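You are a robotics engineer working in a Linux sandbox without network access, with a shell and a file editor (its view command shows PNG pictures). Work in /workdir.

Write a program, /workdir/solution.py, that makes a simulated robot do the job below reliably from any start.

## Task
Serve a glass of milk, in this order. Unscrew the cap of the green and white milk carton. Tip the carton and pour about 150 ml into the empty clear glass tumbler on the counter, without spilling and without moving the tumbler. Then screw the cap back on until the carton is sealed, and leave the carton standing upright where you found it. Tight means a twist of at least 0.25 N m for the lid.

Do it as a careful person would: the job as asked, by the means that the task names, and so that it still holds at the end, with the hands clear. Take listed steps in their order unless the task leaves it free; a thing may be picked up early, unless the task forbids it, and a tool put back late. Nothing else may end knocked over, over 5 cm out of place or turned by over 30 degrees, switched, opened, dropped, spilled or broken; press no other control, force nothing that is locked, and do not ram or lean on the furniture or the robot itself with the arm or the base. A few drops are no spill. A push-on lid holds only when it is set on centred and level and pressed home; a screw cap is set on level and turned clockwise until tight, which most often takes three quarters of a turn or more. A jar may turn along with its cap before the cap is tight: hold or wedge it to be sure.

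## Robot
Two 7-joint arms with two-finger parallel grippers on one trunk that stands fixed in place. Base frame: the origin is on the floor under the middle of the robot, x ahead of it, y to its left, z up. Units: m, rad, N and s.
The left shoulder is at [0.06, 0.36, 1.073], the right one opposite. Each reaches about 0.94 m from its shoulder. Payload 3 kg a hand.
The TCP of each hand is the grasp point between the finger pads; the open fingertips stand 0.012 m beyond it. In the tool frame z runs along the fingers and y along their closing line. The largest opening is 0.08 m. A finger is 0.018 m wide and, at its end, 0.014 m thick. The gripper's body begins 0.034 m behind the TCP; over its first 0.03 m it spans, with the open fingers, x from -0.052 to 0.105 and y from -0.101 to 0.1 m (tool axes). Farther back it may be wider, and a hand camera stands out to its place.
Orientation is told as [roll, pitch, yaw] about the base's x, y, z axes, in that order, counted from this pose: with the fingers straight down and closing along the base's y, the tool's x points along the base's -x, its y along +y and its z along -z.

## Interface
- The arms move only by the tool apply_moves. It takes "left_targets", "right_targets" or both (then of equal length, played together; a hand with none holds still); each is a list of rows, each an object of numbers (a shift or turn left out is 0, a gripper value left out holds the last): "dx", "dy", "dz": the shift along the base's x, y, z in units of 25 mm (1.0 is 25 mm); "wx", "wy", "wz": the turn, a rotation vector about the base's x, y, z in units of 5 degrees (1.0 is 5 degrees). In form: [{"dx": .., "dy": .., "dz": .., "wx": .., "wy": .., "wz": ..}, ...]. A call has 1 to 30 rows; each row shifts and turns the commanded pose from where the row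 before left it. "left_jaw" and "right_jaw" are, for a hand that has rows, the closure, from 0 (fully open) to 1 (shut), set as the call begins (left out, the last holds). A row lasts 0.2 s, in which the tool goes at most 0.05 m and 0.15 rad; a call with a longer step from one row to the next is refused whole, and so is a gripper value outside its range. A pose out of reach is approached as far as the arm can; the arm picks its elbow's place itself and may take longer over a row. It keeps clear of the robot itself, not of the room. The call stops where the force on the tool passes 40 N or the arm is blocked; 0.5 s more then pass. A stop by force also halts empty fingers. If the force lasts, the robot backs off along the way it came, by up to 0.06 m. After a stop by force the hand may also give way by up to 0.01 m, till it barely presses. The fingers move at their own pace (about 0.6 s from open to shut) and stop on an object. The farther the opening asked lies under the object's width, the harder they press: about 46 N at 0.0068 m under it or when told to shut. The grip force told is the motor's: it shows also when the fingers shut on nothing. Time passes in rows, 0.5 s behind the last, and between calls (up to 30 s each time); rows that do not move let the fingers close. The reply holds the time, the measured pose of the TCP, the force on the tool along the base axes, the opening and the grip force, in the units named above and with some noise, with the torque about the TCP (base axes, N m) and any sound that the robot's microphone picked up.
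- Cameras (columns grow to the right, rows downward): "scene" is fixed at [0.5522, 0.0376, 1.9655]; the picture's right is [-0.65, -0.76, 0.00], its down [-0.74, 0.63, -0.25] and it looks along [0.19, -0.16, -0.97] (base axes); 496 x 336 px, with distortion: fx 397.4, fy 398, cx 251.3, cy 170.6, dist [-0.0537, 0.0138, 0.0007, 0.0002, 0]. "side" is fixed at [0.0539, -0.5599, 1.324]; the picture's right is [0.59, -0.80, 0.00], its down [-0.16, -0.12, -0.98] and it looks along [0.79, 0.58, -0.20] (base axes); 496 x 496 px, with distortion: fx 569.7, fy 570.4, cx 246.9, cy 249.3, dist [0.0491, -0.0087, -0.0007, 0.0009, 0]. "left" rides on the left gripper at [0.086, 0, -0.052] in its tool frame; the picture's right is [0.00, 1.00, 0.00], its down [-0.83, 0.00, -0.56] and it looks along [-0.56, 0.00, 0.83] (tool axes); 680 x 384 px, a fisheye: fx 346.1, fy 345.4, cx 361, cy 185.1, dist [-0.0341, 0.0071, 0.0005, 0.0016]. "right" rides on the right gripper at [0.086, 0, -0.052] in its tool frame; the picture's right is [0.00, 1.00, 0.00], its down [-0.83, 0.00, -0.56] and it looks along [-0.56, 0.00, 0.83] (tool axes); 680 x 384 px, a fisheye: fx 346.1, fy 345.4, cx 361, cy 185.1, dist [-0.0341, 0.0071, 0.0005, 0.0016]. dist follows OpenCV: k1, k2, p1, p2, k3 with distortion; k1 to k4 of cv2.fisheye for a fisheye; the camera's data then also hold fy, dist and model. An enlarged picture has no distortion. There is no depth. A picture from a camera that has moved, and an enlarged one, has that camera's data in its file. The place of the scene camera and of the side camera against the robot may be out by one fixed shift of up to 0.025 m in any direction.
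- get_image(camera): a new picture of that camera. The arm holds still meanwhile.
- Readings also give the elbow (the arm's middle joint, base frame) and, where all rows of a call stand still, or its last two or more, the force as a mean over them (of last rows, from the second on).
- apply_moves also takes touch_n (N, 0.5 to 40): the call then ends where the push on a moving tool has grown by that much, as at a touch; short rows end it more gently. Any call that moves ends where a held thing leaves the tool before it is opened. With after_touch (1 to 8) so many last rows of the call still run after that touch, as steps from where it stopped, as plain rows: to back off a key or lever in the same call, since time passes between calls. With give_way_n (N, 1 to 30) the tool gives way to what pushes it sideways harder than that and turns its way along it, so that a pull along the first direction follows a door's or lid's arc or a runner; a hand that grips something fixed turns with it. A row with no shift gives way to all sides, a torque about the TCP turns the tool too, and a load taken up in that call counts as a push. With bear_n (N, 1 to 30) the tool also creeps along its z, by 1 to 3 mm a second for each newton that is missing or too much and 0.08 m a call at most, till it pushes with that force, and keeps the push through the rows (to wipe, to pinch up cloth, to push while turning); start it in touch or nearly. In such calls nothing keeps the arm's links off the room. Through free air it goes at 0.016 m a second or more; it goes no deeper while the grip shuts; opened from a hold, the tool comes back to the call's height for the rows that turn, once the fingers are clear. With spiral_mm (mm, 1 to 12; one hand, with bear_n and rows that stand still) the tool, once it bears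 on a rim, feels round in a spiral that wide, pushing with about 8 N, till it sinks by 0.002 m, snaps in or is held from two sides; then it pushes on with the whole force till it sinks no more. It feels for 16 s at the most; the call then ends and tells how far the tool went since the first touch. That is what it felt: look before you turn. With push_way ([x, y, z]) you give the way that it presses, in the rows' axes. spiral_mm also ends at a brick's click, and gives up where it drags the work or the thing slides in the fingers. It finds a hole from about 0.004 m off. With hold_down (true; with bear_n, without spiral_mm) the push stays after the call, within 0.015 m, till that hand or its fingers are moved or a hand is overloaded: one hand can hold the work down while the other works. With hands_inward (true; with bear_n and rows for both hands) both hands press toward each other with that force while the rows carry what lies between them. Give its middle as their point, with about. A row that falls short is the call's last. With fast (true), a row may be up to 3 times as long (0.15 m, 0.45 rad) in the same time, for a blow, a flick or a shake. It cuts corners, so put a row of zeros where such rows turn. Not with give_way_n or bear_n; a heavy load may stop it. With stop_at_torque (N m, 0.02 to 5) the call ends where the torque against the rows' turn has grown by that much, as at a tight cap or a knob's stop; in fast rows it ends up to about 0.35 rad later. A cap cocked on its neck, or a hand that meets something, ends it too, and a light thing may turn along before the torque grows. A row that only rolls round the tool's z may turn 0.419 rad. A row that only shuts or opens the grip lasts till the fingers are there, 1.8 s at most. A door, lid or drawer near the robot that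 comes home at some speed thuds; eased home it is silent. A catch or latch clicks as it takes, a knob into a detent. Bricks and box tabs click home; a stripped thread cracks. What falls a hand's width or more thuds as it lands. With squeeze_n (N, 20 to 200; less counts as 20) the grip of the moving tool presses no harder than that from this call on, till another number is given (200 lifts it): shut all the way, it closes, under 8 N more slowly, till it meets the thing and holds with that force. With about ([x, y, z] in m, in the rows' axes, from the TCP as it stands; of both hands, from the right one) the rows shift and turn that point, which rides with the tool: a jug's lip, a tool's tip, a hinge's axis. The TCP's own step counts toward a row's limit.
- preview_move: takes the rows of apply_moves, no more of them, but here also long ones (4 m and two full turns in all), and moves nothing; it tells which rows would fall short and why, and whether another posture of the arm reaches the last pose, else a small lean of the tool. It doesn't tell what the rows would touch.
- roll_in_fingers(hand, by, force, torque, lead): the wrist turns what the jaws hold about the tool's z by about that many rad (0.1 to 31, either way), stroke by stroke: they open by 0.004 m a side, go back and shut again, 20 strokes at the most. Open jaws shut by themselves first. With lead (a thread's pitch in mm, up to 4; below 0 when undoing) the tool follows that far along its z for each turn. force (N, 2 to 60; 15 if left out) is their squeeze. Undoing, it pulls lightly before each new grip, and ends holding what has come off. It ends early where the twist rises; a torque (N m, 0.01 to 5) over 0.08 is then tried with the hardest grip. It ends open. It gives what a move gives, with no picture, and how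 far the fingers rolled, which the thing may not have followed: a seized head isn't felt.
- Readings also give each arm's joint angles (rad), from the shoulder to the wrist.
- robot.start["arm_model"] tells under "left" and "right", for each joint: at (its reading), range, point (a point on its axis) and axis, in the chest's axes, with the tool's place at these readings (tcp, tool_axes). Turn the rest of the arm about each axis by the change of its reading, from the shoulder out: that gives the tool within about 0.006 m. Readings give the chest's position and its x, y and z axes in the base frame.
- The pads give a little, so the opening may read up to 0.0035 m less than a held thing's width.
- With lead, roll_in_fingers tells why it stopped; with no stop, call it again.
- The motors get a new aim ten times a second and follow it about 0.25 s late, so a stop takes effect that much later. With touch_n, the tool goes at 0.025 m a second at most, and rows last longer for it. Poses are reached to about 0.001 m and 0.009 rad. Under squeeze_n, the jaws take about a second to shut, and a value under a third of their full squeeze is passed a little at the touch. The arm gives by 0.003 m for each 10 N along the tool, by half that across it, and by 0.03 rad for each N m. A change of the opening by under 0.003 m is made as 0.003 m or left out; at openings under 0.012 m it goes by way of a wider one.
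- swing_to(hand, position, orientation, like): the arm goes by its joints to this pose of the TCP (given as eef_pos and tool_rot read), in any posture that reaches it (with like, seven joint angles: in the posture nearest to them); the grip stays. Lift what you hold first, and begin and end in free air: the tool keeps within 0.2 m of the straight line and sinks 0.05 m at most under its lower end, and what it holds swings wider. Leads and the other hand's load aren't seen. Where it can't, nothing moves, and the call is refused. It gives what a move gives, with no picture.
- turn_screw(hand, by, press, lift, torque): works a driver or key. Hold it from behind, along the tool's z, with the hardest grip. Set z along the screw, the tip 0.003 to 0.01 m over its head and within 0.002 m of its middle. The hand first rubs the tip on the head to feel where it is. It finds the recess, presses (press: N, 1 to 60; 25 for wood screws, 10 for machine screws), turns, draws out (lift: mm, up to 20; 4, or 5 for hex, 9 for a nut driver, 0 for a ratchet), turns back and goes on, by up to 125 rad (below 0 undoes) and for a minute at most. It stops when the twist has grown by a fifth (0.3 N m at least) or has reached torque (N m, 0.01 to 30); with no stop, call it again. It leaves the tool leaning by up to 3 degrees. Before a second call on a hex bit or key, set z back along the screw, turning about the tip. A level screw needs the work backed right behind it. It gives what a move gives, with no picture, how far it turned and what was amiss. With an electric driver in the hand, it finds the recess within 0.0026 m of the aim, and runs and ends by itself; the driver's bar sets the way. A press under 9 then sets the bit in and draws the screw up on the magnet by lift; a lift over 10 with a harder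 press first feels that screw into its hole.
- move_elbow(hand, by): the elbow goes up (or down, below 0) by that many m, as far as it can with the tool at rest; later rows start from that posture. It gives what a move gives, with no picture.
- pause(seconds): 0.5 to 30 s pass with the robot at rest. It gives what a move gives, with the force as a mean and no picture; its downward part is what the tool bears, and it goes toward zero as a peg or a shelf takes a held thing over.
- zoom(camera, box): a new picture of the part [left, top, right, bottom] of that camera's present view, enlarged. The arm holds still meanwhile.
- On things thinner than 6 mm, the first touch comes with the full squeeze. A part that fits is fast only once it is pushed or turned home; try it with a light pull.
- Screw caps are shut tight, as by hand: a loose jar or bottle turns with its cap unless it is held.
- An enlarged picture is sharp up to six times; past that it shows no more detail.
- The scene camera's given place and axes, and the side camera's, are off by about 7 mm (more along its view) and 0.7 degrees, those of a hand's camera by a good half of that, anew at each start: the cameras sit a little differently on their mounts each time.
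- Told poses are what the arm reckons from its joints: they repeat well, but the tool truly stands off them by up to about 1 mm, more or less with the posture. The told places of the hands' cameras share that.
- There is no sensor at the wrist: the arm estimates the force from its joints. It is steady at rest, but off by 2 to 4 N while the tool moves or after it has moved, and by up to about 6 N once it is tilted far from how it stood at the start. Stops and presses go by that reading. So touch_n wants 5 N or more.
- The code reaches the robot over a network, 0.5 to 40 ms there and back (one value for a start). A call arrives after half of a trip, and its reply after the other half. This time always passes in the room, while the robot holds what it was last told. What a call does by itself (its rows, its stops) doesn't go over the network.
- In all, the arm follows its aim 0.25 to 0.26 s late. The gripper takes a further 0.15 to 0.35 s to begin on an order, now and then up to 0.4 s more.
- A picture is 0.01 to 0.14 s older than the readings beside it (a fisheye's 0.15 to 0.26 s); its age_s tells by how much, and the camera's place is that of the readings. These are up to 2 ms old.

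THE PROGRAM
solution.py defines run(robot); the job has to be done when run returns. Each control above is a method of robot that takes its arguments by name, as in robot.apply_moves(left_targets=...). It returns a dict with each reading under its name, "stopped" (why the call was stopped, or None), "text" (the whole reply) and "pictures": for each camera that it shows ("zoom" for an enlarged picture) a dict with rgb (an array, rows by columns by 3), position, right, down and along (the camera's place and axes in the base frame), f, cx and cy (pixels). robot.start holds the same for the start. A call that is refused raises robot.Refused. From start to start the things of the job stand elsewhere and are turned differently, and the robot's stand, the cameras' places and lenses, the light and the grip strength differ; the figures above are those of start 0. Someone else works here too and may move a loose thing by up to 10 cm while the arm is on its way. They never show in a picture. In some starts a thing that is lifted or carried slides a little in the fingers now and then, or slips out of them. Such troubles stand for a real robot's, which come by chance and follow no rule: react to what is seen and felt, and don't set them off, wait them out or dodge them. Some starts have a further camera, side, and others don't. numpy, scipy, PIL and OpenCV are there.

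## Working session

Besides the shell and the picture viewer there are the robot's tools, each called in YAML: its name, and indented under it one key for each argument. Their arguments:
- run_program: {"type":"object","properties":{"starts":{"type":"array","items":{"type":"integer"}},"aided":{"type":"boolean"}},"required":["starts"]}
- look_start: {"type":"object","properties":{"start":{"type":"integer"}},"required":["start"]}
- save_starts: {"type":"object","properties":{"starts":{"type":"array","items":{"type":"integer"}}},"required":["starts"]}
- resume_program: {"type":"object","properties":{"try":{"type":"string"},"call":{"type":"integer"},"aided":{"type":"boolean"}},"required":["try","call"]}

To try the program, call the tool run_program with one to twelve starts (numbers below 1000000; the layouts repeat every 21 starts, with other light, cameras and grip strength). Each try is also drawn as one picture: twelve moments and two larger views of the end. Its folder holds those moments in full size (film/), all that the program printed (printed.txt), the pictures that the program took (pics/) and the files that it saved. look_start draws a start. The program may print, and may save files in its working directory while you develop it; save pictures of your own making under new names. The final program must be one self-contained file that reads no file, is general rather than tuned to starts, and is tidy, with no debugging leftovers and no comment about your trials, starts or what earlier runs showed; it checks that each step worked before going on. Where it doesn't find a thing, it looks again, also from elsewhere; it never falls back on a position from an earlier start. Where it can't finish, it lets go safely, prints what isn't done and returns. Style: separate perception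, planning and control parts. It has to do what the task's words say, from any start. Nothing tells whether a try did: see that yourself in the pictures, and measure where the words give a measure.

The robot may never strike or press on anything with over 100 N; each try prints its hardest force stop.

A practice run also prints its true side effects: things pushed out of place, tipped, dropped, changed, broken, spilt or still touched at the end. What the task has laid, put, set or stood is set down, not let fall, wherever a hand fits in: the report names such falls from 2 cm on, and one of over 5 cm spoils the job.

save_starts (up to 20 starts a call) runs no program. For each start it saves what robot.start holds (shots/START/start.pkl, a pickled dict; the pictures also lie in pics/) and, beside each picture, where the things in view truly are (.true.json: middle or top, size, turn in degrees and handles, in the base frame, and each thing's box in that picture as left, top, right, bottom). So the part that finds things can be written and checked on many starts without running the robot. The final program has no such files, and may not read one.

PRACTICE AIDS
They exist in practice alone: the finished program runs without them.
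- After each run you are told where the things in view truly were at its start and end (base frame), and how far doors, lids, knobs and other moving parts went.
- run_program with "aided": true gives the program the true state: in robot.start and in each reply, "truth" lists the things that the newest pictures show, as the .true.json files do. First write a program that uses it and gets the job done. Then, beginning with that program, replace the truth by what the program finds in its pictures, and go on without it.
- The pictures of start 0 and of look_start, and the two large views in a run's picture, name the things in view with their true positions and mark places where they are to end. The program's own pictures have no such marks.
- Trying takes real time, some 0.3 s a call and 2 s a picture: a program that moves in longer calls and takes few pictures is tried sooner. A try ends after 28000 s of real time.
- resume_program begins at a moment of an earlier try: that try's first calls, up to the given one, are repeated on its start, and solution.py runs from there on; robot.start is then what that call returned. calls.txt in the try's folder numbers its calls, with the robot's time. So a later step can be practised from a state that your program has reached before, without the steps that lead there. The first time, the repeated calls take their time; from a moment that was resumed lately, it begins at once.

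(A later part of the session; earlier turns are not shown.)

```bash
cd /workdir && cat dev/x1.py; cat dev/t20.py; cat dev/t15.py dev/t16.py dev/t17.py dev/t18.py dev/t19.py; ls runs; ls runs/007_start0; cat runs/007_start0/log.txt | cut -c1-220 | head -70
```

```text
def run(robot):
    H = Hands(robot); T = robot.truth
    B = "right" if abs(H.read("right", "tool_rot")[1]) < 0.5 else "left"; A = HANDS[B == "left"]
    def say(tag, look=False):
        if look: H.look(B)
        print(f"{tag} t={H.state['clock']} B", H.read(B, "eef_pos"), round(np.degrees(H.read(B, "tool_rot")[2]),1), H.read(B, "contact_force"), H.read(B, "moment"), H.read(B,"width"), "| A", H.read(A, "contact_force"), H.read(A, "moment"), (T["lid"]["centre"], T["lid"]["yaw"], T["lid"]["tilt"], T["milk carton"]["centre"]) if look else "")
    def step(**row): return H.call("apply_moves", **{B + "_targets": [row]})
    H.call("pause", seconds=0.5); say("start", True)
    for stroke in range(4):
        for k in range(13 if stroke < 2 else 26):
            d = 2.0 if stroke < 2 else 1.0
            r = step(wz=-d, dz=-0.003 / 72 * d / 0.025); say(f"turn {stroke} {k}", k % 4 == 0)
            if "crack" in r["text"]: say("cracked", True); return
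        H.jaw(B, 0.55); H.call("apply_moves", **{B + "_targets": [dict(wz=26/8)] * 8}); H.jaw(B, 1.0); say("regrip", True)
        if stroke == 2: break
from lib import *
s=8
d,sc=true_scene(s); P=Planner(d); pl=P.plan(sc); print(sc,pl)
plan=pl;scene=sc;self=P
arm=P.arms[pl.holder]; holder_q=arm.follow(pl.ready_posture,between(np.vstack([pl.reach,pl.carry]),4)[None])[0][0,-1]
places=parking_places(sc,pl.helper,level_grid((.6,-.5),(1,.5),.9,.04).reshape(-1,3))
arm, side, work = self.arms[plan.helper], SIDE[plan.helper], plan.carry[-1]
aside = np.array([0.55, 0.35 * side, in_base(work, plan.neck)[0, 2] + HOVER])
low = COUNTER_Z + CAP_GRIP + CARRY_LIFT
routes = np.array([[rest_pose(plan.helper), *(down_pose(point, yaw) for point in (aside, [0.58, aside[1], low], [*place[:2], low]))] for place in places for yaw in side * np.radians([0, -40, 40, -80])])
poses = between(routes, 5)
path, cost = rate_path(arm, scene, self.rest[plan.helper], poses, wanted_gap=CARRY_LIFT)
helper = body_balls(arm, path, poses)
print(np.c_[routes[:,-1,1:4:2],cost,gap_between(*helper, *body_balls(self.arms[plan.holder], holder_q, work)),gap_between(*helper, in_base(work, plan.neck + CARTON_FROM_NECK), 0.005)][::3])
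from lib import *
def toolpose(R,n,h):
    for r in R[:n][::-1]:
        if h+'_eef_pos' in r['rep']: return np.array(r['rep'][h+'_eef_pos']),Rotation.from_euler('xyz',r['rep'][h+'_tool_rot']).as_matrix()@FINGERS_DOWN
if __name__=='__main__':
  for n in RUNS:
    R=rec(n); m,views,spots=cal(n,R); H=mviews(R,m,'held')
    r,v=H[0]; h=r['kw']['camera']; p,ax=toolpose(R,r['n'],h)
    grasp=level_pose(p,np.arctan2(ax[1,2],ax[0,2])); neck=np.array([NECK_HEIGHT-(p[2]-.9),0,GRIP_SHORT]); t=time.time()
    W=GripWatch(v,grasp,neck); o=f'{n:12s}'
    for i,(r,v) in enumerate(H):
        t=time.time(); q=W.update(v.picture); p,ax=toolpose(R,r['n'],h); T=truth(R,r['n']+1)
        c=(np.array(T['milk carton']['centre'])-p)@ax
        ec=slid(neck-[NECK_HEIGHT-.116,0,0],W.slide)[0]
        if i in (2,4,5): o+=f" | q={q:.2f} {np.round(np.r_[W.slide[:2]*1000,np.degrees(W.slide[2])],1)} T{T['milk carton']['tilt']} e{np.round((ec-c)*1000,1)[::2]}"
    print(o,f'{time.time()-t:.2f}')
from lib import *
ims=[];L=[]
for n in sys.argv[1].split(','):
    R=rec(n); m,views,spots=cal(n,R)
    for r,v in mviews(R,m,'cap')[:2]+mviews(R,m,'neck')[1:2]+mviews(R,m,'off'):
        T=truth(R,r['n']+1); c=np.array(T['milk carton']['centre'])-.116*UP
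        im=draw(v,circle(c+.2255*UP,.0145,24),k=4); im=draw(v,circle(c+.233*UP,.011,24),(0,0,255),im,4); 
        l=np.array(T['lid']['centre']); im=draw(v,circle(l+.005*UP,.0135,24),(255,255,0),im,4)
        ims.append(crop(cv2.dilate(im,None,iterations=0),v,c+.233*UP+(0.012*UP if r['tag']=='neck' else 0),85 if r['tag']!='neck' else 105,4)); L.append(f"{n} {r['tag']}")
save(ims,4,(480,480),L)
from lib import *
rng=np.random.default_rng(0)
for n in RUNS:
    R=rec(n); m,views,spots=cal(n,R); o=f'{n:12s}'
    C=mviews(R,m,'cap')[:2]; T=truth(R,C[1][0]['n']+1); c=np.array(T['lid']['centre'])+.002*UP; N=mviews(R,m,'neck')
    for V,capped in ((C,1),(C[1:],1),(N[:2],0),(N[1:2],0)):
        p,q=find_spout([v for _,v in V],c+np.r_[rng.uniform(-.008,.008,2),0],capped); o+=f' | {np.round((p-c)*1000,1)} {q:.2f}'
    print(o)
from lib import *
for n,degs in (('006_start1',range(52,87)),('006_start2',range(52,94))):
    R=rec(n); m,views,spots=cal(n,R); g=np.array([*first_truth(R)['tumbler']['centre'][:2],.9])
    G=LevelGauge(mviews(R,m,'empty')[0][1],g)
    for r,v in mviews(R,m,'pour'):
        if r['tag']=='poured' or float(r['tag'].split()[1]) in degs:
            h,q=G.read(v.picture,1); near,far,score=G.dbg; k=np.argmin(abs(G.HEIGHTS-h)); rival=score[(abs(G.HEIGHTS-h)>.004)&(G.HEIGHTS>.013)].max()
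            kk=slice(max(k-8,0),k+9)
            print(r['tag'],f'{h*1000:.1f} {milk_volume(h):.0f} q={q:.2f} rival {rival:.2f} near {near[k]:.2f} far {far[kk].max():.2f} at {G.HEIGHTS[kk][far[kk].argmax()]*1000:.1f} floor {G.HEIGHTS[near[:24].argmax()]*1000:.1f} {near[:24].max():.2f}')
from lib import *
for s in range(21):
    d,sc=true_scene(s); P=Planner(d); t=time.time(); pl=P.plan(sc); t1=time.time()-t
    if pl is None: print(s,'none'); continue
    arm=P.arms[pl.holder]; q=arm.follow(pl.ready_posture,between(np.vstack([pl.reach,pl.carry]),4)[None])[0][0,-1]
    r,c=P.cap_route(pl,sc,parking_places(sc,pl.helper),q)
    print(s,sc.edge,pl.holder,f'{pl.cost:.2f} {t1:.1f}s',round(NECK_HEIGHT-pl.neck[0],3),'lift',round(pl.carry[0,2]-pl.reach[2,2],2),'work',pl.carry[-1,1:4:2],'carton',sc.carton[:2],'glass',sc.glass[:2],'park',r[0,1],r[-1,:4],f'{c:.2f}')
003_start2
004_start2
005_start2
006_start1
006_start2
007_start0
007_start12
007_start14
007_start17
007_start19
007_start21
007_start3
007_start4
007_start5
007_start6
007_start7
007_start9
008_start14
009_start14
010_start14
calls.txt
film
film.png
log.txt
pics
printed.txt
rec.pkl
solution.py
start: t=0.0 F [0. 0. 0.] w 0.0801 carton [0.795 0.083 1.016] -10.0 0 lid [0.795 0.083 1.131] 0 glass [ 0.811 -0.273]
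surveyed: t=35.2 F [1.4 1.5 0.3] w 0.0801 carton [0.795 0.083 1.016] -10.0 0 lid [0.795 0.083 1.131] 0 glass [ 0.811 -0.273]
plan right 2.3398205743331077 -10.000000000000002 0.75
ready: t=39.5 F [ 0.9 -1.9  2.2] w 0.0801 carton [0.795 0.083 1.016] -10.0 0 lid [0.795 0.083 1.131] 0 glass [ 0.811 -0.273]
standoff: t=41.7 F [ 1.3 -0.3  3. ] w 0.0801 carton [0.795 0.083 1.016] -10.0 0 lid [0.795 0.083 1.131] 0 glass [ 0.811 -0.273]
standoff: t=43.2 F [-1.2  0.4  2.8] w 0.0801 carton [0.795 0.083 1.016] -10.0 0 lid [0.795 0.083 1.131] 0 glass [ 0.811 -0.273]
gripped: t=47.2 F [-1.2 -0.7  2.8] w 0.0665 carton [0.795 0.084 1.017] -10.0 0 lid [0.795 0.084 1.131] 0 glass [ 0.811 -0.273]
carry: t=48.6 F [ 0.1 -1.5 -6.5] w 0.0665 carton [0.794 0.085 1.037] -10.0 1 lid [0.795 0.086 1.151] 1 glass [ 0.811 -0.273]
carry: t=50.3 F [-0.2  0.7 -5.4] w 0.0665 carton [0.776 0.034 1.036] -10.0 1 lid [0.776 0.036 1.151] 1 glass [ 0.811 -0.273]
carry: t=53.7 F [ 2.3  0.2 -6. ] w 0.0665 carton [0.585 0.034 1.036] -10.0 1 lid [0.585 0.035 1.151] 1 glass [ 0.811 -0.273]
carry: t=55.9 F [ 0.3  0.6 -4. ] w 0.0665 carton [ 0.585 -0.06   1.037] -10.0 1 lid [ 0.586 -0.059  1.151] 1 glass [ 0.811 -0.273]
cap: t=60.4 F [2.4 1.4 0.6] w 0.0801 carton [ 0.585 -0.059  1.037] -10.0 1 lid [ 0.585 -0.058  1.152] 1 glass [ 0.811 -0.273]
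cap: t=61.8 F [ 2.  -0.8  1.9] w 0.0801 carton [ 0.585 -0.059  1.037] -10.0 1 lid [ 0.585 -0.059  1.151] 1 glass [ 0.811 -0.273]
#44 t=95.0 roll_in_fingers STOP: it has come off its thread and is still held
#44 roll_in_fingers text: fingers rolled: -4.904
#44 roll_in_fingers text: strokes: 4
['fingers rolled: -4.904', 'strokes: 4', 'stopped: it has come off its thread and is still held']
off: t=95.0 F [ 2.1  0.3 -0.3] w 0.0262 carton [ 0.585 -0.06   1.037] -10.0 0 lid [ 0.587 -0.059  1.159] 1 glass [ 0.811 -0.273]
lifted: t=96.9 F [ 1.3 -0.1 -0.1] w 0.0259 carton [ 0.585 -0.06   1.037] -10.0 0 lid [ 0.586 -0.06   1.195] 1 glass [ 0.811 -0.273]
pouring -50.0 2.1709226492357985
watch: t=114.5 F [ 0.1 -0.6  1.3] w 0.0259 carton [ 0.585 -0.06   1.037] -10.0 0 lid [ 0.779 -0.091  1.08 ] 35 glass [ 0.811 -0.273]
beside: t=122.0 F [-1.4 -1.6 -4.8] w 0.0665 carton [ 0.734 -0.334  1.036] -50.0 3 lid [ 0.779 -0.091  1.08 ] 35 glass [ 0.811 -0.273]
tilted: t=128.2 F [-2.  -1.6 -4.8] w 0.0665 carton [ 0.721 -0.346  1.02 ] -53.0 50 lid [ 0.779 -0.091  1.08 ] 35 glass [ 0.811 -0.273]
final 0.0
poured: t=134.5 F [-0.4 -2.3 -5. ] w 0.0665 carton [ 0.734 -0.334  1.035] -50.0 4 lid [ 0.779 -0.091  1.08 ] 35 glass [ 0.811 -0.273]
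back: t=154.7 F [ 1.9 -0.5 -1.2] w 0.0259 carton [ 0.584 -0.059  1.034] -10.0 5 lid [ 0.588 -0.059  1.193] 0 glass [ 0.811 -0.273]
back: t=154.7 F [ 0.7 -0.6 -5.8] w 0.0665 carton [ 0.584 -0.059  1.034] -10.0 5 lid [ 0.588 -0.059  1.193] 0 glass [ 0.811 -0.273]
seat: t=161.2 F [ 3.3 -1.1  1.2] w 0.0259 carton [ 0.584 -0.059  1.034] -10.0 4 lid [ 0.587 -0.059  1.16 ] 0 glass [ 0.811 -0.273]
borne: t=163.0 F [ 3.3 -0.1  3.9] w 0.0259 carton [ 0.584 -0.059  1.034] -10.0 5 lid [ 0.588 -0.06   1.155] 0 glass [ 0.811 -0.273]
[ 0.0008 -0.0005 -0.0017]
#81 t=186.8 roll_in_fingers STOP: the grip shut on nothing
#81 roll_in_fingers text: heard: thud, thud
#81 roll_in_fingers text: fingers rolled: 5.236
#81 roll_in_fingers text: strokes: 2
['fingers rolled: 5.236', 'strokes: 2', 'stopped: the grip shut on nothing']
rolled: t=186.8 F [ 0.3  0.4 -0.1] w 0.0 carton [ 0.584 -0.059  1.034] -10.0 4 lid [ 0.588 -0.06   1.155] 0 glass [ 0.811 -0.273]
#83 t=188.8 roll_in_fingers STOP: the jaws are shut, and hold nothing
#83 roll_in_fingers text: fingers rolled: 0.0
#83 roll_in_fingers text: strokes: 0
['fingers rolled: 0.0', 'strokes: 0', 'stopped: the jaws are shut, and hold nothing']
rolled: t=188.8 F [ 0.3  0.2 -0.1] w 0.0 carton [ 0.584 -0.059  1.034] -10.0 4 lid [ 0.588 -0.06   1.155] 0 glass [ 0.811 -0.273]
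#85 t=190.9 roll_in_fingers STOP: the jaws are shut, and hold nothing
#85 roll_in_fingers text: fingers rolled: 0.0
#85 roll_in_fingers text: strokes: 0
['fingers rolled: 0.0', 'strokes: 0', 'stopped: the jaws are shut, and hold nothing']
rolled: t=190.9 F [0.2 0.3 0. ] w 0.0 carton [ 0.584 -0.059  1.034] -10.0 4 lid [ 0.588 -0.06   1.155] 0 glass [ 0.811 -0.273]
capped: t=195.9 F [0.9 0.1 0.6] w 0.0801 carton [ 0.583 -0.059  1.034] -10.0 4 lid [ 0.588 -0.06   1.155] 0 glass [ 0.811 -0.273]
over: t=210.2 F [ 0.6 -0.3 -5.7] w 0.0665 carton [0.793 0.085 1.034] -10.0 4 lid [ 0.588 -0.06   1.155] 0 glass [ 0.811 -0.273]
#98 t=212.3 apply_moves STOP: stopped in row 8 (right hand): the force on the tool changed by as much as was asked; the commanded pose now lies on the row's line, as far along as the tool got
down: t=212.3 F [-0.1 -0.7 -2.1] w 0.0665 carton [0.793 0.085 1.018] -10.0 4 lid [ 0.588 -0.06   1.155] 0 glass [ 0.811 -0.273]
[-0.0001 -0.0002  0.0034]
end: t=219.2 F [ 1.1 -0.8  1.6] w 0.0794 carton [0.784 0.086 1.016] -10.0 0 lid [ 0.588 -0.06   1.155] 0 glass [ 0.811 -0.273]
```

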